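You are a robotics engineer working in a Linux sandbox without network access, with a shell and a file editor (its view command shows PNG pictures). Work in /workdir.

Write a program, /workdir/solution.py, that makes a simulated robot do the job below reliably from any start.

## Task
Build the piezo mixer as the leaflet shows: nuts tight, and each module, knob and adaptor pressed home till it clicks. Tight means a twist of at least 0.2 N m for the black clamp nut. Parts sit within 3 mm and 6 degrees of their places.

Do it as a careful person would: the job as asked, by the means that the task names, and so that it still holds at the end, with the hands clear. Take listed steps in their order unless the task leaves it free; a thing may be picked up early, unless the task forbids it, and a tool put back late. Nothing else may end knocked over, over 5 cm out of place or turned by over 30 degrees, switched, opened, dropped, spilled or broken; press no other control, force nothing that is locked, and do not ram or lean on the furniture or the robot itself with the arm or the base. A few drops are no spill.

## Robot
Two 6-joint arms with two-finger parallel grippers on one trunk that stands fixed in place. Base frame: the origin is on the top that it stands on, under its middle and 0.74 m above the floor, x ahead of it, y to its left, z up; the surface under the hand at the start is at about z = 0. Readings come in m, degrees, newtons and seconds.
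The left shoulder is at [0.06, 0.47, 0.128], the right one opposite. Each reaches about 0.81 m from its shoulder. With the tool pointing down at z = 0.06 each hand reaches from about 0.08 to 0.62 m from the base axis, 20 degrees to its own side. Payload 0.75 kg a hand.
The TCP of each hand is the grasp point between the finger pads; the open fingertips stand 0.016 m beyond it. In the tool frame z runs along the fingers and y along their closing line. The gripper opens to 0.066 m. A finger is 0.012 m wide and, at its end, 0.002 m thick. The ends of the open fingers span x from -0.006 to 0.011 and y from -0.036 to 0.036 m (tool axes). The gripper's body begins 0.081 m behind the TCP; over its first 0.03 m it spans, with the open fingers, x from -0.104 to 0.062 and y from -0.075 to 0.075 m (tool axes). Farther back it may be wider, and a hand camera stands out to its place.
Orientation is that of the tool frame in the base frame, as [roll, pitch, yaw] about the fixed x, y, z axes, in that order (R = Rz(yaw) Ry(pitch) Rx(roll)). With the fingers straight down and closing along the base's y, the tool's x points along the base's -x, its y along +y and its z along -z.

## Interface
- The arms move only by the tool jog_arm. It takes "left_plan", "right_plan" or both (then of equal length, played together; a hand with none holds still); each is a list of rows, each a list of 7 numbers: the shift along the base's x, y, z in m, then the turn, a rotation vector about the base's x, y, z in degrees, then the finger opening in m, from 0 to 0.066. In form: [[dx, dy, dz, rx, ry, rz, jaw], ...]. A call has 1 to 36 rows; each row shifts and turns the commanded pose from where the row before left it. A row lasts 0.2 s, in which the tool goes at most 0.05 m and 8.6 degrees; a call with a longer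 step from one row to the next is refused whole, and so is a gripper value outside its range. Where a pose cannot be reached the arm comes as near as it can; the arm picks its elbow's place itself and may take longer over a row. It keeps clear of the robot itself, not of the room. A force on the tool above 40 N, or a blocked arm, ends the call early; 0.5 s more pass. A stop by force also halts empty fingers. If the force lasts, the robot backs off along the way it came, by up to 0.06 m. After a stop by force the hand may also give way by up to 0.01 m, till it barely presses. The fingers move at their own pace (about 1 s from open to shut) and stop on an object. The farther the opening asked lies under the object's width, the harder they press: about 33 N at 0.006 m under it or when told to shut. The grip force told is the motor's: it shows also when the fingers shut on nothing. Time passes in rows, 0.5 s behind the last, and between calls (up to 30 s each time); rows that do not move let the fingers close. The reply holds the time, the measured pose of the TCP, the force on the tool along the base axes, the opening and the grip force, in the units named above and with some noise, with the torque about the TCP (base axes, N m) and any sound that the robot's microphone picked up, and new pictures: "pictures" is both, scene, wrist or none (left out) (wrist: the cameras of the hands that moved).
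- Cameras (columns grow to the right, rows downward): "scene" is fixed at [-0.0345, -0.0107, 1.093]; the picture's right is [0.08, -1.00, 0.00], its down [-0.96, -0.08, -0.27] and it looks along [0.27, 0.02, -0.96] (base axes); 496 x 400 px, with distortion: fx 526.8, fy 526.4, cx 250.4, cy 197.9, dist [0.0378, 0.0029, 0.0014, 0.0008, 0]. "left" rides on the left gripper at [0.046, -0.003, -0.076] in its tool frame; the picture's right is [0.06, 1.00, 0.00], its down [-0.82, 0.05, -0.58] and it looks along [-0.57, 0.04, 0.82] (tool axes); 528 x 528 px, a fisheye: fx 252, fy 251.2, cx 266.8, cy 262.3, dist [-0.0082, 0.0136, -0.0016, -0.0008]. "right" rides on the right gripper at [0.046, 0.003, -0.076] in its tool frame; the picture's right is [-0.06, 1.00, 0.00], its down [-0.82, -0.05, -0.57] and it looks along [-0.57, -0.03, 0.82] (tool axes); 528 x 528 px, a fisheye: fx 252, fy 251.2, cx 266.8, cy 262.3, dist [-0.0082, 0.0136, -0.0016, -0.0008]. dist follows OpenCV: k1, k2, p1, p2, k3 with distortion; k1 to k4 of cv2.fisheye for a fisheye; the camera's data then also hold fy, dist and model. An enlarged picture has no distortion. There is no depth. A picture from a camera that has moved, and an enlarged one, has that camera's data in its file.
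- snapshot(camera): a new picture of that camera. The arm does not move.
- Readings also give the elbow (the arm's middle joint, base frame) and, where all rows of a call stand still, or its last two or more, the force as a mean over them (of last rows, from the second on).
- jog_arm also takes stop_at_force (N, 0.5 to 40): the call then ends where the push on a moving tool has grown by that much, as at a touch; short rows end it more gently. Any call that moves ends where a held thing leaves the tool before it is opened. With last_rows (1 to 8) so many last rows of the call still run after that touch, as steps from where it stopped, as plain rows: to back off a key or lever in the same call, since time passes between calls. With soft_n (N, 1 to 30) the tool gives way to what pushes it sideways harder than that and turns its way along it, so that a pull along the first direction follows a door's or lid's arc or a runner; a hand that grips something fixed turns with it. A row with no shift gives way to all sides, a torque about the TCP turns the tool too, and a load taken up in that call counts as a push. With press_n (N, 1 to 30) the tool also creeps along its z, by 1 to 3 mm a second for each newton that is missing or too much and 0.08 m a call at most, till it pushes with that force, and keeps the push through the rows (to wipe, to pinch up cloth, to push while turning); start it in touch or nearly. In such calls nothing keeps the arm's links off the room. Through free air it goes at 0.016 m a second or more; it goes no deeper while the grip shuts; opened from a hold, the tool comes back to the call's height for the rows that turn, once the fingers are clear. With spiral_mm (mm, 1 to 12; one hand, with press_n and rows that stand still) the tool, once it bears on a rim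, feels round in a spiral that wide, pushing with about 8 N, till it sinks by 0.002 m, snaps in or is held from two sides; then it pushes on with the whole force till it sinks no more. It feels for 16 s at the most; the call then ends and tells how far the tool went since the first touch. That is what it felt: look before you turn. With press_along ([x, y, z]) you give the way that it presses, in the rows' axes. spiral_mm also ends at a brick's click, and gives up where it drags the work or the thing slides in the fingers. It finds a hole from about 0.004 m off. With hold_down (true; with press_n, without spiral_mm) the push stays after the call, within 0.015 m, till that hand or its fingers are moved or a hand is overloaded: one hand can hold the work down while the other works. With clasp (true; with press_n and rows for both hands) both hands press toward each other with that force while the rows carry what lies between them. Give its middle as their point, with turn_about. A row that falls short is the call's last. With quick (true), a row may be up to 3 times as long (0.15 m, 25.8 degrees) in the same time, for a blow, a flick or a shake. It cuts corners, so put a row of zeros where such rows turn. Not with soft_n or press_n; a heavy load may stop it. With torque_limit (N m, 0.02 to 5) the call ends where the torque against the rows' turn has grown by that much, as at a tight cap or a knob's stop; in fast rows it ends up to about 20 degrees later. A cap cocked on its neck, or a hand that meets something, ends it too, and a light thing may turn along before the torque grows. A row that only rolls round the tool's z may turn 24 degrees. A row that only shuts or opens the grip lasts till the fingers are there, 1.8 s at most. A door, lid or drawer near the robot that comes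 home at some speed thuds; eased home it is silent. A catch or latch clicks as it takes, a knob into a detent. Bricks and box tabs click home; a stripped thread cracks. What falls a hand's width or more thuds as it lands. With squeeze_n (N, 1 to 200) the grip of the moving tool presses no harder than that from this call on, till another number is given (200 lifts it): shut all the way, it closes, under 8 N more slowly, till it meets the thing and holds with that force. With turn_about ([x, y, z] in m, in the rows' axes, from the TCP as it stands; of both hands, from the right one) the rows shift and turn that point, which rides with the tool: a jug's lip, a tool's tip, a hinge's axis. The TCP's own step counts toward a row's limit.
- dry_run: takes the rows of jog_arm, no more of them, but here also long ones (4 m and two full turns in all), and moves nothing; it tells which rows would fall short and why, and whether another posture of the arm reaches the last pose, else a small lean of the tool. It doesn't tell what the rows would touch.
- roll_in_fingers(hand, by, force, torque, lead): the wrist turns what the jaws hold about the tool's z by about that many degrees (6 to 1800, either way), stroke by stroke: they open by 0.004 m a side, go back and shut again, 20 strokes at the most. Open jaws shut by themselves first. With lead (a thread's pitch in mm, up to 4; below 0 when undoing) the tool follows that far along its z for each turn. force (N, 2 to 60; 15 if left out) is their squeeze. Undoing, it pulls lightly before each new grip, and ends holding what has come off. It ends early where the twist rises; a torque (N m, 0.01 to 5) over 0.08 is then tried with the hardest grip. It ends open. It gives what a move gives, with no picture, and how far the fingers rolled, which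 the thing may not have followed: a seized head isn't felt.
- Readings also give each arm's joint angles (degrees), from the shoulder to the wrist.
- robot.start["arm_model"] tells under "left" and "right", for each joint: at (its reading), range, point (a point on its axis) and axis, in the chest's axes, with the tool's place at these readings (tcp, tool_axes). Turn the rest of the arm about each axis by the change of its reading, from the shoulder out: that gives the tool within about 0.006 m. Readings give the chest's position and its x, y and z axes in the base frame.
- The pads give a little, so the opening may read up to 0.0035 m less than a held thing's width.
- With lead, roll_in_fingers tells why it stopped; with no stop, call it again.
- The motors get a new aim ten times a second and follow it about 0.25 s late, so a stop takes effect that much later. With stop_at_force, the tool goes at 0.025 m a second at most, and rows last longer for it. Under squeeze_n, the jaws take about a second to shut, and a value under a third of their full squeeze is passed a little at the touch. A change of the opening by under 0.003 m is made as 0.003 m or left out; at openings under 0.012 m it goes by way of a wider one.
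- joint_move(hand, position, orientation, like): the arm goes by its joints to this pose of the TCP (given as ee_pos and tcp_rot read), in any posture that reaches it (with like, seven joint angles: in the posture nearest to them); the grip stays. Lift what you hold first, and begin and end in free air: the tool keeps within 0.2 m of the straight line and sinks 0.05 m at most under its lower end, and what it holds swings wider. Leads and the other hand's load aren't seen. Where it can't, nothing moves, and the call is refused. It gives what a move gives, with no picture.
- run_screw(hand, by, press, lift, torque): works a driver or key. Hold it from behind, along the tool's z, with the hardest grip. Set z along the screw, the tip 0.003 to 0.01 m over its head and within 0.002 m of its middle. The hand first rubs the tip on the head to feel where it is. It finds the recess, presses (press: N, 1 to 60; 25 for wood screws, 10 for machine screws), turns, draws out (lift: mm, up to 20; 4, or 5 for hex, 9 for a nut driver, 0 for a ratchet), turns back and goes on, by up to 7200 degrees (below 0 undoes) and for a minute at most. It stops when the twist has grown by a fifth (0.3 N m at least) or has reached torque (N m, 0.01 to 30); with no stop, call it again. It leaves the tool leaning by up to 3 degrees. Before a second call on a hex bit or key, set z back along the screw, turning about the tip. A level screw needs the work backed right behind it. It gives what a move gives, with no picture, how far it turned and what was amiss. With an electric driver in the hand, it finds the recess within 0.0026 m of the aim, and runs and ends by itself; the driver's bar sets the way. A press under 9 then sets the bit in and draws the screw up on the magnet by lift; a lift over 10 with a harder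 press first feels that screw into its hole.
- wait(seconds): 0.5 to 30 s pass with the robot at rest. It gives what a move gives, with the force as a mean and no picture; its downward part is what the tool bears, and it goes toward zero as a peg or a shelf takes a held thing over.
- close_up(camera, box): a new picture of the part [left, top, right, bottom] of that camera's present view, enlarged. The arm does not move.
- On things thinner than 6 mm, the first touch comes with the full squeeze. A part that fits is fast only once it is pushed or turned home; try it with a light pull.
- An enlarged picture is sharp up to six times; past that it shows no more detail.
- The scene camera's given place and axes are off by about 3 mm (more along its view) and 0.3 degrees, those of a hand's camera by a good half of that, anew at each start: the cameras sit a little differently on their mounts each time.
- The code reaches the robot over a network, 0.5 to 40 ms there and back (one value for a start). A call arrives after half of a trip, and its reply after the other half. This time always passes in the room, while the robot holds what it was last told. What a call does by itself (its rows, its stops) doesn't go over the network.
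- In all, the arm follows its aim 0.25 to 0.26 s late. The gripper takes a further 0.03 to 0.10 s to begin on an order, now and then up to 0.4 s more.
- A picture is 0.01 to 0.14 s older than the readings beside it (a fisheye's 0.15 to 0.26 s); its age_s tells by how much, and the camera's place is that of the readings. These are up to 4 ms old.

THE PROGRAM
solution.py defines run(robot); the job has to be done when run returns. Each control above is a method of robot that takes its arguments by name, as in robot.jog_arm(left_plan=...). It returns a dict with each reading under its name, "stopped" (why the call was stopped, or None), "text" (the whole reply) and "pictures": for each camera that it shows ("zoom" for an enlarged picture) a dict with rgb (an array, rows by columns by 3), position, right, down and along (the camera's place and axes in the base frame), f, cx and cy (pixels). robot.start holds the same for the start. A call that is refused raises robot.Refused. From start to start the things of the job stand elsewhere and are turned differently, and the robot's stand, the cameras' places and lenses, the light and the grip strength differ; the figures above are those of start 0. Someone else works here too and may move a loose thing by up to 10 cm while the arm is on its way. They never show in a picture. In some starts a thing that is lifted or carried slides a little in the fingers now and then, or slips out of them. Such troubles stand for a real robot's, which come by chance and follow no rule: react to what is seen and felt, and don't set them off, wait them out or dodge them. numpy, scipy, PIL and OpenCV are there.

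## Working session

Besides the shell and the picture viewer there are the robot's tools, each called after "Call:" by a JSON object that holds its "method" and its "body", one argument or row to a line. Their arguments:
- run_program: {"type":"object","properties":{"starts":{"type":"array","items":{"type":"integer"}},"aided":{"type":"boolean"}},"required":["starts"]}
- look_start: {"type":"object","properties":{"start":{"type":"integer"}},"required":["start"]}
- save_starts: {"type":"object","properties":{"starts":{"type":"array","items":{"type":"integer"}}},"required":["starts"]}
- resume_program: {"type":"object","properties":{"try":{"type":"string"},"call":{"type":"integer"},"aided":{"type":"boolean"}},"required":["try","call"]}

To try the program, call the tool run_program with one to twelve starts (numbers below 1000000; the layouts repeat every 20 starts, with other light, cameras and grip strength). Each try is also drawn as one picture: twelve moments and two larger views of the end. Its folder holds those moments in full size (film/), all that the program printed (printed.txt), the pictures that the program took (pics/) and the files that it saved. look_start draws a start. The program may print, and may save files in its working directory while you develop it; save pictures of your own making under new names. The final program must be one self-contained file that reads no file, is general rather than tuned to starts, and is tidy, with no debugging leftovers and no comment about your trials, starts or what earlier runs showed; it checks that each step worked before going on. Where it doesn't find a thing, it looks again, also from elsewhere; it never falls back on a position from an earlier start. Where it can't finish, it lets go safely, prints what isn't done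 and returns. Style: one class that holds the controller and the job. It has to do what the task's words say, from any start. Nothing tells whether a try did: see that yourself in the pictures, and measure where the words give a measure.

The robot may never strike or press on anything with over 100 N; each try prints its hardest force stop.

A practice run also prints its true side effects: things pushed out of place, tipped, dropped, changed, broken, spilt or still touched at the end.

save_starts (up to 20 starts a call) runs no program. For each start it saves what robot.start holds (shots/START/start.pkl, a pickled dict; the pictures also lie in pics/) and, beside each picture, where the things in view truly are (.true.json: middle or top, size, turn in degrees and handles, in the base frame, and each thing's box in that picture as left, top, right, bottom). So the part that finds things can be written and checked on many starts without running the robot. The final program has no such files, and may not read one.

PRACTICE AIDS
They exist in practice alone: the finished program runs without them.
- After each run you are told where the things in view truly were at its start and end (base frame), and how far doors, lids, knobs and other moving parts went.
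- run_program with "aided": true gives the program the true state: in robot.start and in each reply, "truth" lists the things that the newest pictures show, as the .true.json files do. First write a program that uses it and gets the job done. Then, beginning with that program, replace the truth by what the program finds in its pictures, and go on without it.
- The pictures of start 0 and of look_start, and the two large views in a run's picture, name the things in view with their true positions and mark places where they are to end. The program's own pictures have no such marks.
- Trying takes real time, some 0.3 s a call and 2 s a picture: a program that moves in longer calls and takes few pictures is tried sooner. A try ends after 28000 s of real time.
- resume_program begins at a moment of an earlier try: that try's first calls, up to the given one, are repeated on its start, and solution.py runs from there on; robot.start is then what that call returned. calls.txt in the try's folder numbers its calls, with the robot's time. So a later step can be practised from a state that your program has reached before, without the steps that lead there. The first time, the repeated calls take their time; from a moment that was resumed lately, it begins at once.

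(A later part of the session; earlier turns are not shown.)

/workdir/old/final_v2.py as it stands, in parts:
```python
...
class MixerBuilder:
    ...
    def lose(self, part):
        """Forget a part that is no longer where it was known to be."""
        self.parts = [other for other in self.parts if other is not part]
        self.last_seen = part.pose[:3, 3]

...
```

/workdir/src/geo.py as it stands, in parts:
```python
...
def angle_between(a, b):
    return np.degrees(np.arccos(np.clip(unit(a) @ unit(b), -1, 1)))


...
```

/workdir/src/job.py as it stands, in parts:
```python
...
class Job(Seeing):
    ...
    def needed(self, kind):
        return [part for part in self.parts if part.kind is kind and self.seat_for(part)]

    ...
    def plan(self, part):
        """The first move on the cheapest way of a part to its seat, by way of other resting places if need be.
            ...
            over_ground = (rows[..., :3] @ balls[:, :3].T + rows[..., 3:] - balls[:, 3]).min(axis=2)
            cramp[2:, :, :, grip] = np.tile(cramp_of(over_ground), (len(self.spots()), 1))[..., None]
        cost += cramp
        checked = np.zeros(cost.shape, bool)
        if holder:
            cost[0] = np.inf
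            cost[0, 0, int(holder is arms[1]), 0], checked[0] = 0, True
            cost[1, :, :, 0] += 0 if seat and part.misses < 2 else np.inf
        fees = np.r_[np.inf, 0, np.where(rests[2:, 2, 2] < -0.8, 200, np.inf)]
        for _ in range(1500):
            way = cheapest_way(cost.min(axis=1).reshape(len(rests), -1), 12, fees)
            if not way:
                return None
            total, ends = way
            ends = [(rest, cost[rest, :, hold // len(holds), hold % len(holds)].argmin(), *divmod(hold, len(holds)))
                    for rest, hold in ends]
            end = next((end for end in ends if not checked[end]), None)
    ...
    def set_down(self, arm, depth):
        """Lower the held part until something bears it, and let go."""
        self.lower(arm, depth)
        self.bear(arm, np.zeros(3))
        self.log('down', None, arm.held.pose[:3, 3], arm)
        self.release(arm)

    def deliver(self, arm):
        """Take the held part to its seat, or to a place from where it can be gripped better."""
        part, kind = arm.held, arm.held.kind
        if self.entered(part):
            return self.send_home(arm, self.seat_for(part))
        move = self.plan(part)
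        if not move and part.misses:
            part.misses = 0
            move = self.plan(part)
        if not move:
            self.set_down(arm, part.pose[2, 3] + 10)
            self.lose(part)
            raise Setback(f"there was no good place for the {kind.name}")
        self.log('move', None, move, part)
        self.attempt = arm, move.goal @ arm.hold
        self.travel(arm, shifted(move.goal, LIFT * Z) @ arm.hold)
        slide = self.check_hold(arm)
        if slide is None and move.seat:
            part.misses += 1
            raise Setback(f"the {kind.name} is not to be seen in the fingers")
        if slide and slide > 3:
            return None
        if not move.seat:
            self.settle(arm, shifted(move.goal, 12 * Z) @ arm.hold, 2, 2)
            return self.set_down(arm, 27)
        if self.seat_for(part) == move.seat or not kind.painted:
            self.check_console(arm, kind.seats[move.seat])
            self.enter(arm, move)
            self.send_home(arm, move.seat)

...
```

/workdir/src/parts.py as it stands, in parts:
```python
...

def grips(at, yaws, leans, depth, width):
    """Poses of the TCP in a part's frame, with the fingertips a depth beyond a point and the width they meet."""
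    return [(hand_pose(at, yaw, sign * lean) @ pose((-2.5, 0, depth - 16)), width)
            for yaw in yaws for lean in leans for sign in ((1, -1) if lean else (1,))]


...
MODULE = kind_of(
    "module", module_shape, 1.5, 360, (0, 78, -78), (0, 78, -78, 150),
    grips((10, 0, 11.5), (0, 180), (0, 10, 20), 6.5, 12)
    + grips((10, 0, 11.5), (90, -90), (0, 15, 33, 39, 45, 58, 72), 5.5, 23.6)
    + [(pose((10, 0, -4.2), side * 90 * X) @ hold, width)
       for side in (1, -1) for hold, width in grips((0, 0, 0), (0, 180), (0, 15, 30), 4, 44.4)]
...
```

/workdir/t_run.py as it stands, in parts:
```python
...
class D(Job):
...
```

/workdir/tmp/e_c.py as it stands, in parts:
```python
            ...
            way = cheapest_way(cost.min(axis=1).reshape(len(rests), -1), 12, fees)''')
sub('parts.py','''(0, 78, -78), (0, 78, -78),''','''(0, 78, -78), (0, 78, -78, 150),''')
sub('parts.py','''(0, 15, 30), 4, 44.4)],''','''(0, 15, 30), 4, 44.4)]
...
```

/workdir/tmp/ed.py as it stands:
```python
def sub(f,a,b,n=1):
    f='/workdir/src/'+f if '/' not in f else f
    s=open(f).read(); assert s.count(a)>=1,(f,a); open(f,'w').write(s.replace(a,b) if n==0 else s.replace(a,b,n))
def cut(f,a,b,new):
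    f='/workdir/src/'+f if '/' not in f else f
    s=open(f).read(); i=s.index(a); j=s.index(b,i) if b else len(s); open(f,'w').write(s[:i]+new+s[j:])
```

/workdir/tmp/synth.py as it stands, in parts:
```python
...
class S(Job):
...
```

```bash
cd /workdir/tmp && python - <<'EOF'
from ed import *
sub('parts.py','''    grips((10, 0, 11.5), (0, 180), (0, 10, 20), 6.5, 12)
''','''    grips((10, 0, 11.5), (0, 180), (0, 10, 20), 6.5, 12) + grips((10, 0, 11.5), (0, 180), (50,), 4.5, 12)
''')
EOF
sed -n 50,100p synth.py; sed -n '/^MODULE = /,/^BAR/p' ../src/parts.py
```

```text
    def settle(s,arm,goal,*a): s.glide(arm,goal,100)
    def learn(s,*a): pass
    def set_jaw(s,arm,o,**k): arm.jaw=float(np.clip(o,0,OPEN)); arm.gap=arm.jaw or s.w
    def choose(s,kind):
        m,p=Job.choose(s,kind); s.w=m.width; s.moves+=1; s.cur=p
        room=s.opening(m.arm,p.pose@m.hold,m.width,s.things(p))[0]
        if room<0.5 or m.cost>60: s.notes.append(f'tight {getattr(p,"name",kind.name)} room {room:.1f} cost {m.cost:.0f} at {np.round((p.pose-s.console)[:2,3])} tilt {angle_between(p.pose[:3,2],Z):.0f}')
        return m,p
    def hunt(s,kind): s.parts+=s.lost; s.lost=[]
    lost=[]
    def lose(s,p): Job.lose(s,p); s.lost=s.lost+[p]; s.notes.append(f'LOST {getattr(p,"name",p.kind.name)} at {np.round((p.pose-s.console)[:2,3])} tilt {angle_between(p.pose[:3,2],Z):.0f} yaw {heading(p.pose[:3,0]):.0f}')
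    def details(s,*a): return [None]
    def fit_near(s,v,p): return SimpleNamespace(pose=p.pose,share=1)
    def note_colour(s,*a): pass
    def check_console(s,*a): pass
    def check_hold(s,arm): return 0
    def set_down(s,arm,depth): s.glide(arm,shifted(arm.pose,-12*Z),100); s.release(arm)
    def enter(s,arm,move): s.glide(arm,move.goal@arm.hold,100)
    def tighten(s,arm): return True
    def lay(s,*a): pass
    def click_in(s,arm,part,way): part.fast=True
    def inspect(s,*a): return True
    def survey(s): pass
GAP=6
if __name__=='__main__':
    import io,contextlib
    for seed in range(int(sys.argv[1]),int(sys.argv[2])):
        t=time.time(); s=S(seed); b=io.StringIO()
        with contextlib.redirect_stdout(b): s.run()
        out=[l for l in b.getvalue().split('\n') if l and 'is built' not in l]
        import collections
        print(seed,np.round(s.console[:2,3]),'moves',s.moves,f'{time.time()-t:.0f}s',dict(collections.Counter(out)) or '',list(dict.fromkeys(s.notes)) or '',flush=True)
MODULE = kind_of(
    "module", module_shape, 1.5, 360, (0, 78, -78), (0, 78, -78, 150),
    grips((10, 0, 11.5), (0, 180), (0, 10, 20), 6.5, 12) + grips((10, 0, 11.5), (0, 180), (50,), 4.5, 12)
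    + grips((10, 0, 11.5), (90, -90), (0, 15, 33, 39, 45, 58, 72), 5.5, 23.6)
    + [(pose((10, 0, -4.2), side * 90 * X) @ hold, width)
       for side in (1, -1) for hold, width in grips((0, 0, 0), (0, 180), (0, 15, 30), 4, 44.4)]
    + [(pose(-18 * Z, 180 * X) @ hold, width) for hold, width in grips((0, 0, 0), (0, 180), (0, 25), 5, 24)],
    {colour: (20, y, 0) for colour, y in zip(COLOURS, SLOTS)}, 26.4, painted=(1, 2))
BAR = kind_of(
```

```bash
cd /workdir/tmp && cat > cmpplan.py <<'EOF'
from synth import *
for seed in range(40):
    s=S(seed)
    for p in s.needed(MODULE):
        m=s.plan(p)
        print(seed,p.name.split()[0],m and f'{m.cost:.0f} {m.arm.side} w{m.width} hold {np.round(m.hold[:3,2],2)+0} goal {np.round(m.goal[:3,3])} tilt {angle_between(m.goal[:3,2],Z):.0f}',flush=True)
EOF
(SRC=/workdir/old/src_v2 python cmpplan.py > o1.txt 2>&1 & python cmpplan.py > o2.txt 2>&1; wait); wc -l o1.txt o2.txt; diff o1.txt o2.txt | grep '^[<>]' | head -40
```

```text
  200 o1.txt
  200 o2.txt
  400 total
```

```bash
cd /workdir/tmp && python - <<'EOF'
from ed import *
sub('job.py','''            return self.set_down(arm, 27)
''','''            self.set_down(arm, 27)
            if toppling(move.goal):
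                self.lose(part)
            return None
''')
sub('job.py','np.where(rests[2:, 2, 2] < -0.8, 200, np.inf)','np.where(toppling(rests[2:]), 200, np.inf)')
sub('parts.py','''def grips(at''','''def toppling(rests):
    """Whether a part that is set down so rolls over when let go; that is how a module is got off its back."""
    return rests[..., 2, 2] < -0.8


def grips(at''')
EOF
cd .. && grep -n "^from\|^import" src/job.py && cat > solution.py <<'EOF'
import sys; sys.path.insert(0,'/workdir')
from t_slip import *
D.stop_after='module'; Tap.calls=1100; Tap.secs=2700
EOF
ls runs | grep ^049; python -c "import solution"
```

```text
1:from see import *
049_start420
049_start421
049_start422
049_start423
049_start425
049_start426
049_start427
049_start428
049_start432
049_start433
049_start435
049_start437
```

Call:
{"method": "run_program", "body": {
  "starts": [422,427,432,435,433,420,442,447,452,455,453,454],
  "aided": true
}}

```text
start 422: the program ran to its end; ended at 1653 s after 618 calls; force stops 0; side effects: none; picture: runs/050_start422/film.png
truly, at the start (base frame, m): locking bar middle [0.448, -0.04, 0.021], turned -90.0 degrees; red module middle [0.356, 0.331, 0.02], turned 72.0 degrees; yellow module middle [0.512, -0.373, 0.023], turned 9.0 degrees; green module middle [0.37, 0.195, 0.032], turned -88.0 degrees; blue module middle [0.42, -0.217, 0.025], turned 35.0 degrees; white module middle [0.463, 0.266, 0.025], turned 118.0 degrees; red gain knob middle [0.319, 0.119, 0.018], turned -34.0 degrees; yellow gain knob middle [0.192, 0.349, 0.009], turned -40.0 degrees; green gain knob middle [0.232, -0.366, 0.018], turned -14.0 degrees; blue gain knob middle [0.189, 0.204, 0.018], turned -179.0 degrees; white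 master knob middle [0.249, -0.326, 0.018], turned 81.0 degrees; gold jack adaptor middle [0.199, 0.026, 0.041], turned -88.0 degrees; gold jack adaptor middle [0.199, -0.018, 0.041], turned -89.0 degrees; gold jack adaptor middle [0.199, -0.062, 0.041], turned -91.0 degrees; gold jack adaptor middle [0.199, -0.106, 0.041], turned -91.0 degrees; black clamp nut middle [0.555, -0.305, 0.007], turned -86.0 degrees
truly, at the end (base frame, m): locking bar middle [0.454, -0.04, 0.021], turned -86.0 degrees; red module middle [0.346, 0.032, 0.042], turned -90.0 degrees; yellow module middle [0.346, -0.004, 0.042], turned -90.0 degrees; green module middle [0.345, -0.04, 0.042], turned -90.0 degrees; blue module middle [0.345, -0.076, 0.042], turned -90.0 degrees; white module middle [0.345, -0.112, 0.042], turned -90.0 degrees; red gain knob middle [0.319, 0.119, 0.018], turned -34.0 degrees; yellow gain knob middle [0.192, 0.349, 0.009], turned -40.0 degrees; green gain knob middle [0.232, -0.366, 0.018], turned -14.0 degrees; blue gain knob middle [0.189, 0.204, 0.018], turned -179.0 degrees; white master knob middle [0.249, -0.326, 0.018], turned 81.0 degrees; gold jack adaptor middle [0.199, 0.026, 0.041], turned -88.0 degrees; gold jack adaptor middle [0.199, -0.018, 0.041], turned -89.0 degrees; gold jack adaptor middle [0.199, -0.062, 0.041], turned -91.0 degrees; gold jack adaptor middle [0.199, -0.106, 0.041], turned -91.0 degrees; black clamp nut middle [0.326, -0.373, 0.016], turned 166.0 degrees
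Trying again: test drop.
Trying again: test drop.
Trying again: the module slipped out of the right hand.
Trying again: test drop.
Trying again: test drop.
end calls 618 t 1653 cpu 219 rss 174 left {'locking bar': ['only'], 'clamp nut': ['left', 'right'], 'knob': ['red', 'yellow', 'green', 'blue', 'white'], 'adaptor': ['IN 1', 'IN 2', 'IN 3', 'IN 4']}

start 427: the program ran to its end; ended at 1963 s after 680 calls; force stops 0; side effects: none; picture: runs/050_start427/film.png
truly, at the start (base frame, m): locking bar middle [0.498, 0.01, 0.021], turned -90.0 degrees; red module middle [0.47, 0.401, 0.016], turned 98.0 degrees; yellow module middle [0.42, -0.155, 0.032], turned -94.0 degrees; green module middle [0.523, 0.271, 0.025], turned -103.0 degrees; blue module middle [0.421, -0.22, 0.032], turned -90.0 degrees; white module middle [0.42, 0.18, 0.032], turned -86.0 degrees; red gain knob middle [0.058, 0.112, 0.009], turned -84.0 degrees; yellow gain knob middle [0.256, 0.217, 0.018], turned 136.0 degrees; green gain knob middle [0.328, -0.145, 0.018], turned -71.0 degrees; blue gain knob middle [0.307, 0.385, 0.009], turned -22.0 degrees; white master knob middle [0.404, -0.411, 0.009], turned -154.0 degrees; gold jack adaptor middle [0.249, 0.076, 0.041], turned -88.0 degrees; gold jack adaptor middle [0.249, 0.032, 0.041], turned -89.0 degrees; gold jack adaptor middle [0.249, -0.012, 0.041], turned -91.0 degrees; gold jack adaptor middle [0.249, -0.056, 0.041], turned -91.0 degrees; black clamp nut middle [0.468, -0.339, 0.011], turned -82.0 degrees
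truly, at the end (base frame, m): locking bar middle [0.498, 0.01, 0.021], turned -90.0 degrees; red module middle [0.396, 0.082, 0.042], turned -90.0 degrees; yellow module middle [0.396, 0.046, 0.042], turned -90.0 degrees; green module middle [0.396, 0.01, 0.042], turned -90.0 degrees; blue module middle [0.395, -0.026, 0.042], turned -90.0 degrees; white module middle [0.395, -0.062, 0.042], turned -90.0 degrees; red gain knob middle [0.058, 0.112, 0.009], turned -84.0 degrees; yellow gain knob middle [0.256, 0.217, 0.018], turned 136.0 degrees; green gain knob middle [0.328, -0.145, 0.018], turned -71.0 degrees; blue gain knob middle [0.307, 0.385, 0.009], turned -22.0 degrees; white master knob middle [0.404, -0.411, 0.009], turned -154.0 degrees; gold jack adaptor middle [0.249, 0.076, 0.041], turned -88.0 degrees; gold jack adaptor middle [0.249, 0.032, 0.041], turned -89.0 degrees; gold jack adaptor middle [0.249, -0.012, 0.041], turned -91.0 degrees; gold jack adaptor middle [0.249, -0.056, 0.041], turned -91.0 degrees; black clamp nut middle [0.468, -0.339, 0.011], turned -82.0 degrees
Trying again: test drop.
Trying again: test drop.
Trying again: test drop.
Trying again: the module slipped out of the left hand.
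Trying again: the right hand has no free way.
Trying again: test drop.
Trying again: the module slipped out of the left hand.
end calls 680 t 1963 cpu 299 rss 172 left {'locking bar': ['only'], 'clamp nut': ['left', 'right'], 'knob': ['red', 'yellow', 'green', 'blue', 'white'], 'adaptor': ['IN 1', 'IN 2', 'IN 3', 'IN 4']}

start 432: the program ran to its end; ended at 1646 s after 605 calls; force stops 0; side effects: none; picture: runs/050_start432/film.png
truly, at the start (base frame, m): locking bar middle [0.448, -0.04, 0.021], turned -90.0 degrees; red module middle [0.416, 0.34, 0.016], turned -149.0 degrees; yellow module middle [0.371, -0.205, 0.032], turned -94.0 degrees; green module middle [0.37, 0.195, 0.032], turned -88.0 degrees; blue module middle [0.396, -0.403, 0.016], turned -92.0 degrees; white module middle [0.37, 0.13, 0.032], turned -86.0 degrees; red gain knob middle [0.25, 0.119, 0.018], turned -176.0 degrees; yellow gain knob middle [0.175, 0.247, 0.018], turned -125.0 degrees; green gain knob middle [0.24, -0.291, 0.018], turned -120.0 degrees; blue gain knob middle [0.314, 0.364, 0.009], turned -179.0 degrees; white master knob middle [0.332, -0.322, 0.018], turned 4.0 degrees; gold jack adaptor middle [0.199, 0.026, 0.041], turned -88.0 degrees; gold jack adaptor middle [0.199, -0.018, 0.041], turned -89.0 degrees; gold jack adaptor middle [0.199, -0.062, 0.041], turned -91.0 degrees; gold jack adaptor middle [0.199, -0.106, 0.041], turned -91.0 degrees; black clamp nut middle [0.405, -0.303, 0.016], turned 25.0 degrees
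truly, at the end (base frame, m): locking bar middle [0.448, -0.04, 0.021], turned -90.0 degrees; red module middle [0.346, 0.032, 0.042], turned -90.0 degrees; yellow module middle [0.346, -0.004, 0.042], turned -90.0 degrees; green module middle [0.345, -0.04, 0.042], turned -90.0 degrees; blue module middle [0.345, -0.076, 0.042], turned -91.0 degrees; white module middle [0.345, -0.112, 0.042], turned -90.0 degrees; red gain knob middle [0.25, 0.119, 0.018], turned -176.0 degrees; yellow gain knob middle [0.175, 0.247, 0.018], turned -125.0 degrees; green gain knob middle [0.24, -0.291, 0.018], turned -120.0 degrees; blue gain knob middle [0.314, 0.364, 0.009], turned -179.0 degrees; white master knob middle [0.332, -0.322, 0.018], turned 4.0 degrees; gold jack adaptor middle [0.199, 0.027, 0.041], turned -68.0 degrees; gold jack adaptor middle [0.199, -0.018, 0.041], turned -87.0 degrees; gold jack adaptor middle [0.199, -0.062, 0.041], turned -91.0 degrees; gold jack adaptor middle [0.199, -0.106, 0.041], turned -91.0 degrees; black clamp nut middle [0.405, -0.303, 0.016], turned 25.0 degrees
Trying again: test drop.
Trying again: test drop.
Trying again: test drop.
Trying again: test drop.
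Trying again: the module is not where it had been.
end calls 605 t 1646 cpu 198 rss 167 left {'locking bar': ['only'], 'clamp nut': ['left', 'right'], 'knob': ['red', 'yellow', 'green', 'blue', 'white'], 'adaptor': ['IN 1', 'IN 2', 'IN 3', 'IN 4']}

start 435: the program ran to its end; ended at 1677 s after 608 calls; force stops 0; side effects: none; picture: runs/050_start435/film.png
truly, at the start (base frame, m): locking bar middle [0.398, 0.01, 0.021], turned -90.0 degrees; red module middle [0.366, 0.387, 0.016], turned 95.0 degrees; yellow module middle [0.32, -0.155, 0.032], turned -94.0 degrees; green module middle [0.371, 0.167, 0.025], turned -91.0 degrees; blue module middle [0.414, -0.364, 0.016], turned -63.0 degrees; white module middle [0.397, 0.294, 0.025], turned 175.0 degrees; red gain knob middle [0.265, 0.333, 0.018], turned -139.0 degrees; yellow gain knob middle [0.129, 0.26, 0.018], turned -145.0 degrees; green gain knob middle [0.123, -0.224, 0.018], turned 35.0 degrees; blue gain knob middle [0.122, 0.298, 0.018], turned 72.0 degrees; white master knob middle [0.201, -0.343, 0.009], turned -179.0 degrees; gold jack adaptor middle [0.149, 0.076, 0.041], turned -88.0 degrees; gold jack adaptor middle [0.149, 0.032, 0.041], turned -89.0 degrees; gold jack adaptor middle [0.149, -0.012, 0.041], turned -91.0 degrees; gold jack adaptor middle [0.149, -0.056, 0.041], turned -91.0 degrees; black clamp nut middle [0.317, -0.314, 0.016], turned -69.0 degrees
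truly, at the end (base frame, m): locking bar middle [0.381, 0.02, 0.019], turned -79.0 degrees; red module middle [0.296, 0.082, 0.042], turned -90.0 degrees; yellow module middle [0.296, 0.046, 0.042], turned -90.0 degrees; green module middle [0.295, 0.01, 0.042], turned -90.0 degrees; blue module middle [0.295, -0.026, 0.042], turned -90.0 degrees; white module middle [0.295, -0.062, 0.042], turned -90.0 degrees; red gain knob middle [0.265, 0.333, 0.018], turned -139.0 degrees; yellow gain knob middle [0.129, 0.26, 0.018], turned -145.0 degrees; green gain knob middle [0.123, -0.224, 0.018], turned 35.0 degrees; blue gain knob middle [0.122, 0.298, 0.018], turned 72.0 degrees; white master knob middle [0.201, -0.343, 0.009], turned -179.0 degrees; gold jack adaptor middle [0.149, 0.076, 0.041], turned -88.0 degrees; gold jack adaptor middle [0.149, 0.032, 0.041], turned -89.0 degrees; gold jack adaptor middle [0.149, -0.012, 0.041], turned -91.0 degrees; gold jack adaptor middle [0.149, -0.056, 0.041], turned -91.0 degrees; black clamp nut middle [0.317, -0.314, 0.016], turned -69.0 degrees
Trying again: test drop.
Trying again: test drop.
Trying again: test drop.
Trying again: test drop.
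Trying again: the right hand has no free way.
Trying again: the right hand has no free way.
Trying again: the fingers met something on their way to the module.
Trying again: the fingers met something on their way to the module.
end calls 608 t 1677 cpu 233 rss 172 left {'locking bar': ['only'], 'clamp nut': ['left', 'right'], 'knob': ['red', 'yellow', 'green', 'blue', 'white'], 'adaptor': ['IN 1', 'IN 2', 'IN 3', 'IN 4']}

start 433: the program ran to its end; ended at 1776 s after 629 calls; force stops 0; side effects: none; picture: runs/050_start433/film.png
truly, at the start (base frame, m): locking bar middle [0.448, -0.04, 0.021], turned -90.0 degrees; red module middle [0.374, 0.305, 0.023], turned 65.0 degrees; yellow module middle [0.414, -0.244, 0.025], turned -153.0 degrees; green module middle [0.465, 0.226, 0.025], turned 76.0 degrees; blue module middle [0.489, -0.363, 0.021], turned -29.0 degrees; white module middle [0.37, 0.13, 0.032], turned -86.0 degrees; red gain knob middle [0.181, 0.259, 0.018], turned -62.0 degrees; yellow gain knob middle [0.302, 0.235, 0.018], turned -125.0 degrees; green gain knob middle [0.298, -0.4, 0.009], turned -175.0 degrees; blue gain knob middle [0.295, 0.128, 0.018], turned -97.0 degrees; white master knob middle [0.211, -0.331, 0.018], turned 50.0 degrees; gold jack adaptor middle [0.199, 0.026, 0.041], turned -88.0 degrees; gold jack adaptor middle [0.199, -0.018, 0.041], turned -89.0 degrees; gold jack adaptor middle [0.199, -0.062, 0.041], turned -91.0 degrees; gold jack adaptor middle [0.199, -0.106, 0.041], turned -91.0 degrees; black clamp nut middle [0.368, -0.33, 0.016], turned -178.0 degrees
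truly, at the end (base frame, m): locking bar middle [0.448, -0.039, 0.021], turned -90.0 degrees; red module middle [0.346, 0.032, 0.042], turned -90.0 degrees; yellow module middle [0.346, -0.004, 0.042], turned -90.0 degrees; green module middle [0.346, -0.04, 0.042], turned -90.0 degrees; blue module middle [0.345, -0.076, 0.042], turned -90.0 degrees; white module middle [0.345, -0.112, 0.042], turned -90.0 degrees; red gain knob middle [0.181, 0.259, 0.018], turned -62.0 degrees; yellow gain knob middle [0.302, 0.235, 0.018], turned -125.0 degrees; green gain knob middle [0.298, -0.4, 0.009], turned -175.0 degrees; blue gain knob middle [0.295, 0.128, 0.018], turned -97.0 degrees; white master knob middle [0.211, -0.331, 0.018], turned 50.0 degrees; gold jack adaptor middle [0.199, 0.026, 0.041], turned -88.0 degrees; gold jack adaptor middle [0.199, -0.018, 0.041], turned -89.0 degrees; gold jack adaptor middle [0.199, -0.062, 0.041], turned -91.0 degrees; gold jack adaptor middle [0.199, -0.106, 0.041], turned -91.0 degrees; black clamp nut middle [0.368, -0.33, 0.016], turned -178.0 degrees
Trying again: test drop.
Trying again: the module slipped out of the left hand.
Trying again: test drop.
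Trying again: test drop.
Trying again: the left hand has no free way.
Trying again: test drop.
Trying again: the module is not quite home.
end calls 629 t 1776 cpu 291 rss 170 left {'locking bar': ['only'], 'clamp nut': ['left', 'right'], 'knob': ['red', 'yellow', 'green', 'blue', 'white'], 'adaptor': ['IN 1', 'IN 2', 'IN 3', 'IN 4']}

start 420: the program ran to its end; ended at 2490 s after 811 calls; force stops 0; side effects: none; picture: runs/050_start420/film.png
truly, at the start (base frame, m): locking bar middle [0.448, 0.01, 0.021], turned -90.0 degrees; red module middle [0.399, 0.361, 0.023], turned 120.0 degrees; yellow module middle [0.371, -0.155, 0.032], turned -94.0 degrees; green module middle [0.383, 0.23, 0.025], turned -92.0 degrees; blue module middle [0.376, -0.214, 0.025], turned -83.0 degrees; white module middle [0.496, 0.285, 0.019], turned 0.0 degrees; red gain knob middle [0.137, 0.221, 0.009], turned -92.0 degrees; yellow gain knob middle [0.209, 0.254, 0.018], turned 142.0 degrees; green gain knob middle [0.25, -0.299, 0.018], turned 130.0 degrees; blue gain knob middle [0.312, 0.194, 0.018], turned -51.0 degrees; white master knob middle [0.253, -0.378, 0.009], turned -55.0 degrees; gold jack adaptor middle [0.199, 0.076, 0.041], turned -88.0 degrees; gold jack adaptor middle [0.199, 0.032, 0.041], turned -89.0 degrees; gold jack adaptor middle [0.199, -0.012, 0.041], turned -91.0 degrees; gold jack adaptor middle [0.199, -0.056, 0.041], turned -91.0 degrees; black clamp nut middle [0.532, -0.345, 0.007], turned 4.0 degrees
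truly, at the end (base frame, m): locking bar middle [0.448, 0.01, 0.021], turned -90.0 degrees; red module middle [0.346, 0.082, 0.042], turned -90.0 degrees; yellow module middle [0.345, 0.046, 0.042], turned -90.0 degrees; green module middle [0.345, 0.01, 0.042], turned -90.0 degrees; blue module middle [0.345, -0.026, 0.042], turned -90.0 degrees; white module middle [0.345, -0.062, 0.042], turned -90.0 degrees; red gain knob middle [0.137, 0.221, 0.009], turned -92.0 degrees; yellow gain knob middle [0.209, 0.254, 0.018], turned 142.0 degrees; green gain knob middle [0.25, -0.299, 0.018], turned 130.0 degrees; blue gain knob middle [0.313, 0.217, 0.019], turned -20.0 degrees; white master knob middle [0.253, -0.378, 0.009], turned -55.0 degrees; gold jack adaptor middle [0.199, 0.076, 0.041], turned -88.0 degrees; gold jack adaptor middle [0.199, 0.032, 0.041], turned -89.0 degrees; gold jack adaptor middle [0.199, -0.012, 0.041], turned -91.0 degrees; gold jack adaptor middle [0.199, -0.056, 0.041], turned -91.0 degrees; black clamp nut middle [0.532, -0.345, 0.007], turned 4.0 degrees
Trying again: test drop.
Trying again: test drop.
Trying again: the module is not quite home.
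Trying again: the module is not where it had been.
Trying again: test drop.
Trying again: test drop.
end calls 811 t 2490 cpu 479 rss 172 left {'locking bar': ['only'], 'clamp nut': ['left', 'right'], 'knob': ['red', 'yellow', 'green', 'blue', 'white'], 'adaptor': ['IN 1', 'IN 2', 'IN 3', 'IN 4']}

start 442: the program ran to its end; ended at 1543 s after 609 calls; force stops 0; side effects: none; picture: runs/050_start442/film.png
truly, at the start (base frame, m): locking bar middle [0.448, -0.04, 0.021], turned -90.0 degrees; red module middle [0.356, 0.331, 0.02], turned 72.0 degrees; yellow module middle [0.512, -0.373, 0.023], turned 9.0 degrees; green module middle [0.37, 0.195, 0.032], turned -88.0 degrees; blue module middle [0.42, -0.217, 0.025], turned 35.0 degrees; white module middle [0.463, 0.266, 0.025], turned 118.0 degrees; red gain knob middle [0.319, 0.119, 0.018], turned -34.0 degrees; yellow gain knob middle [0.192, 0.349, 0.009], turned -40.0 degrees; green gain knob middle [0.232, -0.366, 0.018], turned -14.0 degrees; blue gain knob middle [0.189, 0.204, 0.018], turned -179.0 degrees; white master knob middle [0.249, -0.326, 0.018], turned 80.0 degrees; gold jack adaptor middle [0.199, 0.026, 0.041], turned -88.0 degrees; gold jack adaptor middle [0.199, -0.018, 0.041], turned -89.0 degrees; gold jack adaptor middle [0.199, -0.062, 0.041], turned -91.0 degrees; gold jack adaptor middle [0.199, -0.106, 0.041], turned -91.0 degrees; black clamp nut middle [0.555, -0.305, 0.007], turned -86.0 degrees
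truly, at the end (base frame, m): locking bar middle [0.448, -0.04, 0.021], turned -90.0 degrees; red module middle [0.346, 0.032, 0.042], turned -90.0 degrees; yellow module middle [0.346, -0.004, 0.042], turned -90.0 degrees; green module middle [0.345, -0.04, 0.042], turned -89.0 degrees; blue module middle [0.345, -0.076, 0.042], turned -90.0 degrees; white module middle [0.345, -0.112, 0.042], turned -90.0 degrees; red gain knob middle [0.319, 0.119, 0.018], turned -34.0 degrees; yellow gain knob middle [0.192, 0.349, 0.009], turned -40.0 degrees; green gain knob middle [0.232, -0.366, 0.018], turned -14.0 degrees; blue gain knob middle [0.189, 0.204, 0.018], turned -179.0 degrees; white master knob middle [0.249, -0.326, 0.018], turned 81.0 degrees; gold jack adaptor middle [0.199, 0.026, 0.041], turned -88.0 degrees; gold jack adaptor middle [0.199, -0.018, 0.041], turned -89.0 degrees; gold jack adaptor middle [0.199, -0.062, 0.041], turned -91.0 degrees; gold jack adaptor middle [0.199, -0.106, 0.041], turned -91.0 degrees; black clamp nut middle [0.555, -0.305, 0.007], turned -86.0 degrees
Trying again: test drop.
Trying again: test drop.
Trying again: test drop.
Trying again: the module is not quite home.
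Trying again: the module is not quite home.
Trying again: test drop.
end calls 609 t 1543 cpu 170 rss 175 left {'locking bar': ['only'], 'clamp nut': ['left', 'right'], 'knob': ['red', 'yellow', 'green', 'blue', 'white'], 'adaptor': ['IN 1', 'IN 2', 'IN 3', 'IN 4']}

start 447: the program ran to its end; ended at 1414 s after 514 calls; force stops 0; side effects: none; picture: runs/050_start447/film.png
truly, at the start (base frame, m): locking bar middle [0.498, 0.01, 0.021], turned -90.0 degrees; red module middle [0.47, 0.401, 0.016], turned 98.0 degrees; yellow module middle [0.42, -0.155, 0.032], turned -94.0 degrees; green module middle [0.523, 0.271, 0.025], turned -103.0 degrees; blue module middle [0.421, -0.22, 0.032], turned -90.0 degrees; white module middle [0.42, 0.18, 0.032], turned -86.0 degrees; red gain knob middle [0.058, 0.112, 0.009], turned -84.0 degrees; yellow gain knob middle [0.256, 0.217, 0.018], turned 136.0 degrees; green gain knob middle [0.328, -0.145, 0.018], turned -71.0 degrees; blue gain knob middle [0.307, 0.385, 0.009], turned -22.0 degrees; white master knob middle [0.404, -0.411, 0.009], turned -154.0 degrees; gold jack adaptor middle [0.249, 0.076, 0.041], turned -88.0 degrees; gold jack adaptor middle [0.249, 0.032, 0.041], turned -89.0 degrees; gold jack adaptor middle [0.249, -0.012, 0.041], turned -91.0 degrees; gold jack adaptor middle [0.249, -0.056, 0.041], turned -91.0 degrees; black clamp nut middle [0.468, -0.339, 0.011], turned -82.0 degrees
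truly, at the end (base frame, m): locking bar middle [0.498, 0.01, 0.021], turned -90.0 degrees; red module middle [0.396, 0.082, 0.042], turned -90.0 degrees; yellow module middle [0.396, 0.046, 0.042], turned -90.0 degrees; green module middle [0.396, 0.01, 0.042], turned -90.0 degrees; blue module middle [0.395, -0.026, 0.042], turned -90.0 degrees; white module middle [0.395, -0.062, 0.042], turned -90.0 degrees; red gain knob middle [0.058, 0.112, 0.009], turned -84.0 degrees; yellow gain knob middle [0.256, 0.217, 0.018], turned 136.0 degrees; green gain knob middle [0.328, -0.145, 0.018], turned -71.0 degrees; blue gain knob middle [0.307, 0.385, 0.009], turned -22.0 degrees; white master knob middle [0.404, -0.411, 0.009], turned -154.0 degrees; gold jack adaptor middle [0.249, 0.076, 0.041], turned -88.0 degrees; gold jack adaptor middle [0.249, 0.032, 0.041], turned -89.0 degrees; gold jack adaptor middle [0.249, -0.012, 0.041], turned -91.0 degrees; gold jack adaptor middle [0.249, -0.056, 0.041], turned -91.0 degrees; black clamp nut middle [0.468, -0.339, 0.011], turned -82.0 degrees
Trying again: test drop.
Trying again: test drop.
Trying again: test drop.
Trying again: test drop.
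end calls 514 t 1413 cpu 215 rss 166 left {'locking bar': ['only'], 'clamp nut': ['left', 'right'], 'knob': ['red', 'yellow', 'green', 'blue', 'white'], 'adaptor': ['IN 1', 'IN 2', 'IN 3', 'IN 4']}

start 452: the program ran to its end; ended at 2636 s after 794 calls; force stops 0; side effects: none; picture: runs/050_start452/film.png
truly, at the start (base frame, m): locking bar middle [0.448, -0.04, 0.021], turned -90.0 degrees; red module middle [0.416, 0.34, 0.016], turned -149.0 degrees; yellow module middle [0.371, -0.205, 0.032], turned -94.0 degrees; green module middle [0.37, 0.195, 0.032], turned -88.0 degrees; blue module middle [0.396, -0.403, 0.016], turned -92.0 degrees; white module middle [0.37, 0.13, 0.032], turned -86.0 degrees; red gain knob middle [0.25, 0.119, 0.018], turned -176.0 degrees; yellow gain knob middle [0.175, 0.247, 0.018], turned -125.0 degrees; green gain knob middle [0.24, -0.291, 0.018], turned -120.0 degrees; blue gain knob middle [0.314, 0.364, 0.009], turned -179.0 degrees; white master knob middle [0.332, -0.322, 0.018], turned 4.0 degrees; gold jack adaptor middle [0.199, 0.026, 0.041], turned -88.0 degrees; gold jack adaptor middle [0.199, -0.018, 0.041], turned -89.0 degrees; gold jack adaptor middle [0.199, -0.062, 0.041], turned -91.0 degrees; gold jack adaptor middle [0.199, -0.106, 0.041], turned -91.0 degrees; black clamp nut middle [0.405, -0.303, 0.016], turned 25.0 degrees
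truly, at the end (base frame, m): locking bar middle [0.446, -0.039, 0.021], turned -104.0 degrees; red module middle [0.346, 0.032, 0.042], turned -90.0 degrees; yellow module middle [0.346, -0.004, 0.042], turned -90.0 degrees; green module middle [0.346, -0.04, 0.042], turned -89.0 degrees; blue module middle [0.346, -0.076, 0.042], turned -90.0 degrees; white module middle [0.345, -0.112, 0.042], turned -90.0 degrees; red gain knob middle [0.25, 0.119, 0.018], turned -176.0 degrees; yellow gain knob middle [0.175, 0.247, 0.018], turned -125.0 degrees; green gain knob middle [0.24, -0.291, 0.018], turned -120.0 degrees; blue gain knob middle [0.314, 0.364, 0.009], turned -179.0 degrees; white master knob middle [0.332, -0.322, 0.018], turned 4.0 degrees; gold jack adaptor middle [0.199, 0.026, 0.041], turned -88.0 degrees; gold jack adaptor middle [0.199, -0.018, 0.041], turned -89.0 degrees; gold jack adaptor middle [0.199, -0.062, 0.041], turned -91.0 degrees; gold jack adaptor middle [0.199, -0.106, 0.041], turned -91.0 degrees; black clamp nut middle [0.405, -0.303, 0.016], turned 25.0 degrees
Trying again: test drop.
Trying again: test drop.
Trying again: test drop.
Trying again: test drop.
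Trying again: the module slipped out of the left hand.
Trying again: the module slipped out of the left hand.
Trying again: the module is not where it had been.
end calls 794 t 2636 cpu 666 rss 169 left {'locking bar': ['only'], 'clamp nut': ['left', 'right'], 'knob': ['red', 'yellow', 'green', 'blue', 'white'], 'adaptor': ['IN 1', 'IN 2', 'IN 3', 'IN 4']}

start 455: the program ran to its end; ended at 1437 s after 530 calls; force stops 0; side effects: none; picture: runs/050_start455/film.png
truly, at the start (base frame, m): locking bar middle [0.398, 0.01, 0.021], turned -90.0 degrees; red module middle [0.366, 0.387, 0.016], turned 95.0 degrees; yellow module middle [0.321, -0.155, 0.032], turned -94.0 degrees; green module middle [0.371, 0.167, 0.025], turned -90.0 degrees; blue module middle [0.415, -0.364, 0.016], turned -63.0 degrees; white module middle [0.397, 0.294, 0.025], turned 175.0 degrees; red gain knob middle [0.265, 0.333, 0.018], turned -139.0 degrees; yellow gain knob middle [0.129, 0.26, 0.018], turned -145.0 degrees; green gain knob middle [0.123, -0.224, 0.018], turned 35.0 degrees; blue gain knob middle [0.122, 0.298, 0.018], turned 72.0 degrees; white master knob middle [0.202, -0.343, 0.009], turned -179.0 degrees; gold jack adaptor middle [0.149, 0.076, 0.041], turned -88.0 degrees; gold jack adaptor middle [0.149, 0.032, 0.041], turned -89.0 degrees; gold jack adaptor middle [0.149, -0.012, 0.041], turned -91.0 degrees; gold jack adaptor middle [0.149, -0.056, 0.041], turned -91.0 degrees; black clamp nut middle [0.317, -0.314, 0.016], turned -69.0 degrees
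truly, at the end (base frame, m): locking bar middle [0.398, 0.01, 0.021], turned -90.0 degrees; red module middle [0.296, 0.082, 0.042], turned -91.0 degrees; yellow module middle [0.296, 0.046, 0.042], turned -90.0 degrees; green module middle [0.296, 0.01, 0.042], turned -90.0 degrees; blue module middle [0.295, -0.026, 0.042], turned -90.0 degrees; white module middle [0.295, -0.062, 0.042], turned -90.0 degrees; red gain knob middle [0.265, 0.333, 0.018], turned -139.0 degrees; yellow gain knob middle [0.129, 0.26, 0.018], turned -145.0 degrees; green gain knob middle [0.123, -0.224, 0.018], turned 35.0 degrees; blue gain knob middle [0.122, 0.298, 0.018], turned 72.0 degrees; white master knob middle [0.202, -0.343, 0.009], turned -179.0 degrees; gold jack adaptor middle [0.149, 0.076, 0.041], turned -88.0 degrees; gold jack adaptor middle [0.149, 0.032, 0.041], turned -89.0 degrees; gold jack adaptor middle [0.149, -0.012, 0.041], turned -91.0 degrees; gold jack adaptor middle [0.149, -0.056, 0.041], turned -91.0 degrees; black clamp nut middle [0.317, -0.314, 0.016], turned -69.0 degrees
Trying again: test drop.
Trying again: test drop.
Trying again: test drop.
Trying again: test drop.
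Trying again: the right hand has no free way.
end calls 530 t 1437 cpu 166 rss 166 left {'locking bar': ['only'], 'clamp nut': ['left', 'right'], 'knob': ['red', 'yellow', 'green', 'blue', 'white'], 'adaptor': ['IN 1', 'IN 2', 'IN 3', 'IN 4']}

start 453: the program ran to its end; ended at 1484 s after 543 calls; force stops 0; side effects: none; picture: runs/050_start453/film.png
truly, at the start (base frame, m): locking bar middle [0.448, -0.04, 0.021], turned -90.0 degrees; red module middle [0.374, 0.305, 0.023], turned 65.0 degrees; yellow module middle [0.414, -0.244, 0.025], turned -153.0 degrees; green module middle [0.465, 0.226, 0.025], turned 76.0 degrees; blue module middle [0.488, -0.363, 0.021], turned -29.0 degrees; white module middle [0.37, 0.13, 0.032], turned -86.0 degrees; red gain knob middle [0.181, 0.259, 0.018], turned -62.0 degrees; yellow gain knob middle [0.302, 0.235, 0.018], turned -125.0 degrees; green gain knob middle [0.297, -0.4, 0.009], turned -175.0 degrees; blue gain knob middle [0.295, 0.128, 0.018], turned -97.0 degrees; white master knob middle [0.211, -0.331, 0.018], turned 50.0 degrees; gold jack adaptor middle [0.199, 0.026, 0.041], turned -88.0 degrees; gold jack adaptor middle [0.199, -0.018, 0.041], turned -89.0 degrees; gold jack adaptor middle [0.199, -0.062, 0.041], turned -91.0 degrees; gold jack adaptor middle [0.199, -0.106, 0.041], turned -91.0 degrees; black clamp nut middle [0.368, -0.33, 0.016], turned -178.0 degrees
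truly, at the end (base frame, m): locking bar middle [0.448, -0.04, 0.021], turned -90.0 degrees; red module middle [0.346, 0.032, 0.042], turned -90.0 degrees; yellow module middle [0.346, -0.004, 0.042], turned -90.0 degrees; green module middle [0.346, -0.04, 0.042], turned -90.0 degrees; blue module middle [0.345, -0.076, 0.042], turned -90.0 degrees; white module middle [0.345, -0.112, 0.042], turned -90.0 degrees; red gain knob middle [0.181, 0.259, 0.018], turned -62.0 degrees; yellow gain knob middle [0.302, 0.235, 0.018], turned -125.0 degrees; green gain knob middle [0.297, -0.4, 0.009], turned -175.0 degrees; blue gain knob middle [0.295, 0.128, 0.018], turned -97.0 degrees; white master knob middle [0.211, -0.331, 0.018], turned 50.0 degrees; gold jack adaptor middle [0.199, 0.026, 0.041], turned -88.0 degrees; gold jack adaptor middle [0.199, -0.018, 0.041], turned -89.0 degrees; gold jack adaptor middle [0.199, -0.062, 0.041], turned -91.0 degrees; gold jack adaptor middle [0.199, -0.106, 0.041], turned -91.0 degrees; black clamp nut middle [0.368, -0.33, 0.016], turned -178.0 degrees
Trying again: test drop.
Trying again: test drop.
Trying again: test drop.
Trying again: test drop.
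Trying again: the module slipped out of the right hand.
end calls 543 t 1484 cpu 174 rss 170 left {'locking bar': ['only'], 'clamp nut': ['left', 'right'], 'knob': ['red', 'yellow', 'green', 'blue', 'white'], 'adaptor': ['IN 1', 'IN 2', 'IN 3', 'IN 4']}

start 454: the program ran to its end; ended at 1122 s after 407 calls; force stops 0; side effects: none; picture: runs/050_start454/film.png
truly, at the start (base frame, m): locking bar middle [0.448, 0.01, 0.021], turned -90.0 degrees; red module middle [0.372, 0.384, 0.021], turned 152.0 degrees; yellow module middle [0.37, -0.155, 0.032], turned -94.0 degrees; green module middle [0.37, 0.245, 0.032], turned -88.0 degrees; blue module middle [0.371, -0.22, 0.032], turned -90.0 degrees; white module middle [0.37, 0.18, 0.032], turned -86.0 degrees; red gain knob middle [0.133, 0.225, 0.009], turned 91.0 degrees; yellow gain knob middle [0.203, 0.307, 0.018], turned -100.0 degrees; green gain knob middle [0.288, -0.195, 0.018], turned -70.0 degrees; blue gain knob middle [0.241, 0.224, 0.018], turned -49.0 degrees; white master knob middle [0.202, -0.28, 0.018], turned -129.0 degrees; gold jack adaptor middle [0.199, 0.076, 0.041], turned -88.0 degrees; gold jack adaptor middle [0.199, 0.032, 0.041], turned -89.0 degrees; gold jack adaptor middle [0.199, -0.012, 0.041], turned -91.0 degrees; gold jack adaptor middle [0.199, -0.056, 0.041], turned -91.0 degrees; black clamp nut middle [0.414, -0.308, 0.016], turned 87.0 degrees
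truly, at the end (base frame, m): locking bar middle [0.448, 0.01, 0.021], turned -90.0 degrees; red module middle [0.346, 0.082, 0.042], turned -91.0 degrees; yellow module middle [0.346, 0.046, 0.042], turned -90.0 degrees; green module middle [0.346, 0.01, 0.042], turned -90.0 degrees; blue module middle [0.345, -0.026, 0.042], turned -90.0 degrees; white module middle [0.345, -0.062, 0.042], turned -90.0 degrees; red gain knob middle [0.133, 0.225, 0.009], turned 91.0 degrees; yellow gain knob middle [0.203, 0.307, 0.018], turned -100.0 degrees; green gain knob middle [0.288, -0.195, 0.018], turned -70.0 degrees; blue gain knob middle [0.241, 0.224, 0.018], turned -49.0 degrees; white master knob middle [0.202, -0.28, 0.018], turned -129.0 degrees; gold jack adaptor middle [0.199, 0.076, 0.041], turned -88.0 degrees; gold jack adaptor middle [0.199, 0.032, 0.041], turned -89.0 degrees; gold jack adaptor middle [0.199, -0.012, 0.041], turned -91.0 degrees; gold jack adaptor middle [0.199, -0.056, 0.041], turned -91.0 degrees; black clamp nut middle [0.414, -0.308, 0.016], turned 87.0 degrees
Trying again: test drop.
Trying again: test drop.
Trying again: test drop.
Trying again: test drop.
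end calls 407 t 1122 cpu 177 rss 167 left {'locking bar': ['only'], 'clamp nut': ['left', 'right'], 'knob': ['red', 'yellow', 'green', 'blue', 'white'], 'adaptor': ['IN 1', 'IN 2', 'IN 3', 'IN 4']}
```

```bash
cd /workdir && cp old/final_v2.py solution.py && for r in runs/050_*; do echo "== $r: $(grep -h '^TRUTH' $r/log.txt | awk '{for(i=1;i<=NF;i++) if($i=="tilt") printf "%s:%s ", $2, $(i+1)}')"; done; grep -n -B6 -A3 "slipped" runs/050_start427/log.txt | cut -c1-190 | head -40
```

```text
== runs/050_start420: yellow:20 green:15 red:78 blue:78 
== runs/050_start422: yellow:37 green:0 red:78 blue:78 
== runs/050_start427: blue:78 yellow:78 red:0 green:78 
== runs/050_start432: yellow:0 green:78 white:78 blue:1 
== runs/050_start433: blue:0 white:0 green:0 red:78 
== runs/050_start435: yellow:78 blue:78 green:0 red:0 
== runs/050_start442: yellow:0 green:0 red:9 blue:78 
== runs/050_start447: blue:0 yellow:51 white:0 red:0 
== runs/050_start452: yellow:0 green:58 white:78 red:78 
== runs/050_start453: blue:73 white:0 green:78 red:78 
== runs/050_start454: blue:38 green:0 white:0 yellow:0 
== runs/050_start455: yellow:49 blue:0 green:0 red:57 
218-[290] at [ 0.18 -0.21 -0.15 -0.26 -0.03 -0.04] F [ 1.5 -0.1  2. ] gap 38.0
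219-[292] shut [ 0.13 -0.29  0.05 -0.16 -0.02  0.25] F [0.2 0.5 2.7] gap 23.2
220-[294] held red module 0.75/136 [428.5 382.   75.1] tilt 3 yaw 160 d [ 0.58  0.17 -0.03 -1.29 -0.18 -0.37] 0.75/136 0.74/125
221-== checkpoint 293 t=980 cpu=159
222-[294] move red module left w23.6 tilt 3->1 cost 12 red
223-[295] jog_arm {} stopped in row 5 (left hand): the held thing left the tool; the commanded pose is now the measured one
224:Trying again: the module slipped out of the left hand.
225-== checkpoint 296 t=984 cpu=159
226-[299] hunt  0.00/0  d 
227-[301] look [450. 382.   0.] modu 0.82/185 knob 0.44/11 clam 0.42/11 [424.9 393.8  26.1] tilt 2 yaw 153
--
396-== checkpoint 620 t=1801 cpu=264
397-[620] move yellow module left w23.6 tilt 1->0 cost 12 yellow
398-[624] near yellow module 0.66/111 [146.7 187.5  25.9] tilt 1 yaw 60 d [ 0.47  1.23 -1.27  1.21 -1.16  0.11]
399-[626] at [ 0.25 -0.74 -0.61  0.02  0.21  0.06] F [ 0.8 -0.9  3.4] gap 38.0
400-[628] shut [ 0.01 -0.92 -0.4  -0.08 -0.09  0.06] F [ 1.2 -2.7  4.8] gap 23.2
401-[629] jog_arm {} stopped in row 8 (left hand): the held thing left the tool; the commanded pose is now the measured one
402:Trying again: the module slipped out of the left hand.
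403-== checkpoint 630 t=1826 cpu=265
404-[633] hunt  0.00/0  d 
405-[636] look [211. 342.   9.] modu 0.40/28 knob 0.51/15 clam 0.36/6 [216.3 308.9  27.4] tilt 162 yaw 90
```

```bash
cd /workdir && for s in 422 433 452 453; do echo "== $s"; grep -B4 "slipped" runs/050_start$s/log.txt | cut -c1-170; done | head -40; echo; grep -B3 -A2 "no free way" runs/050_start4{35,55,33}/log.txt | cut -c15-190 | head -36
```

```text
== 422
[302] held yellow module 0.77/80 [ 430.3 -112.3  106.5] tilt 37 yaw 27 d [-0.19  0.62  0.7   0.2   0.28  0.35] 0.77/80 0.77/81
== checkpoint 301 t=916 cpu=156
[302] move yellow module right w12 tilt 20->21 cost 22 yellow
[303] jog_arm {} stopped in row 7 (right hand): the held thing left the tool; the commanded pose is now the measured one
Trying again: the module slipped out of the right hand.
== 433
[237] near white module 0.75/150 [369.2 132.6  35.2] tilt 0 yaw 4 d [-0.36  0.06 -0.2  -0.32 -0.33  0.38]
[239] at [ 0.95 -0.65 -0.13  0.05  0.16 -0.08] F [ 0.8 -0.8  2.6] gap 38.1
[241] shut [ 0.54 -0.58  0.38 -0.05  0.06 -0.08] F [1.3 0.2 0.6] gap 23.0
[242] jog_arm {} stopped in row 11 (left hand): the held thing left the tool; the commanded pose is now the measured one
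Trying again: the module slipped out of the left hand.
== 452
[553] near red module 0.74/143 [204.  182.6  35.2] tilt 0 yaw 60 d [-0.09 -0.25  1.76 -0.42  0.05  0.29]
[555] at [ 0.21 -0.16  0.45 -0.13  0.33 -0.18] F [ 0.2 -0.3  2.6] gap 38.2
[557] shut [ 0.08 -0.54  0.84 -0.02  0.23 -0.19] F [ 0.5 -1.1  1.8] gap 23.0
[558] jog_arm {} stopped in row 9 (left hand): the held thing left the tool; the commanded pose is now the measured one
Trying again: the module slipped out of the left hand.
--
[569] near red module 0.73/143 [206.5 187.8  35.2] tilt 0 yaw 60 d [-0.12  0.18  0.06 -0.19 -0.17  0.21]
[572] at [ 0.43 -0.25 -1.36  0.18 -0.14 -0.23] F [ 0.7 -1.5  1.8] gap 37.9
[575] shut [ 0.39  0.12  0.55  0.06 -0.05 -0.24] F [ 0.2 -0.6  3.7] gap 23.0
[576] jog_arm {} stopped in row 10 (left hand): the held thing left the tool; the commanded pose is now the measured one
Trying again: the module slipped out of the left hand.
== 453
[444] near yellow module 0.72/192 [ 419.1 -238.2   26.4] tilt 78 yaw -63 d [ 0.05 -0.68  1.34  0.51 -0.27 -0.15]
[448] at [ 0.47  0.39 -0.89 -0.01 -0.2  -0.04] F [-0.6 -0.6  1. ] gap 58.1
[450] shut [ 0.66  0.31 -0.75 -0.01 -0.1  -0.06] F [-1.1 -0.9  1.1] gap 44.2
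[451] jog_arm {} stopped in row 9 (right hand): the held thing left the tool; the commanded pose is now the measured one
Trying again: the module slipped out of the right hand.

435/log.txt-[433] held white module 0.80/114 [222.1 184.5  74.6] tilt 80 yaw 179 d [ 0.63  0.14  1.19 -4.06  0.36 -0.33] 0.71/65 0.80/114
435/log.txt-== checkpoint 432 t=1222 cpu=190
435/log.txt-[433] move white module right w23.6 tilt 32->49 cost 26 [  54.2 -169.6   26.8] tilt 0 yaw 30
435/log.txt:Trying again: the right hand has no free way.
435/log.txt-== checkpoint 432 t=1222 cpu=191
435/log.txt-[433] move white module right w23.6 tilt 32->49 cost 26 [ 54.9 -99.1  26.7] tilt 0 yaw -30
435/log.txt:Trying again: the right hand has no free way.
435/log.txt-== checkpoint 432 t=1222 cpu=192
435/log.txt-[433] move white module right w23.6 tilt 32->49 cost 26 [ 219.1 -170.9   35.7] tilt 0 yaw 0

455/log.txt-[485] held white module 0.77/104 [223.7 186.5  73.6] tilt 81 yaw 180 d [-0.35  0.94  0.82 -4.1   0.35 -0.36] 0.74/76 0.77/104
455/log.txt-== checkpoint 484 t=1339 cpu=160
455/log.txt-[485] move white module right w23.6 tilt 32->49 cost 26 [ 55.9 -98.9  26.7] tilt 0 yaw -30
455/log.txt:Trying again: the right hand has no free way.
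455/log.txt-== checkpoint 484 t=1339 cpu=161
455/log.txt-[485] move white module right w23.6 tilt 32->49 cost 26 [ 220.2 -170.6   35.7] tilt 0 yaw 0

433/log.txt-== checkpoint 352 t=1006 cpu=154
433/log.txt-[359] hunt  0.00/0  d 
433/log.txt-[361] look [109.  58.   0.] modu 0.72/133 knob 0.52/15 clam 0.39/7 [113.7  59.4  24.5] tilt 1 yaw 83
433/log.txt:Trying again: the left hand has no free way.
433/log.txt-== checkpoint 362 t=1053 cpu=162
433/log.txt-[362] move red module left w23.6 tilt 53->45 cost 28 [203.2 132.7  35.4] tilt 0 yaw -30
```

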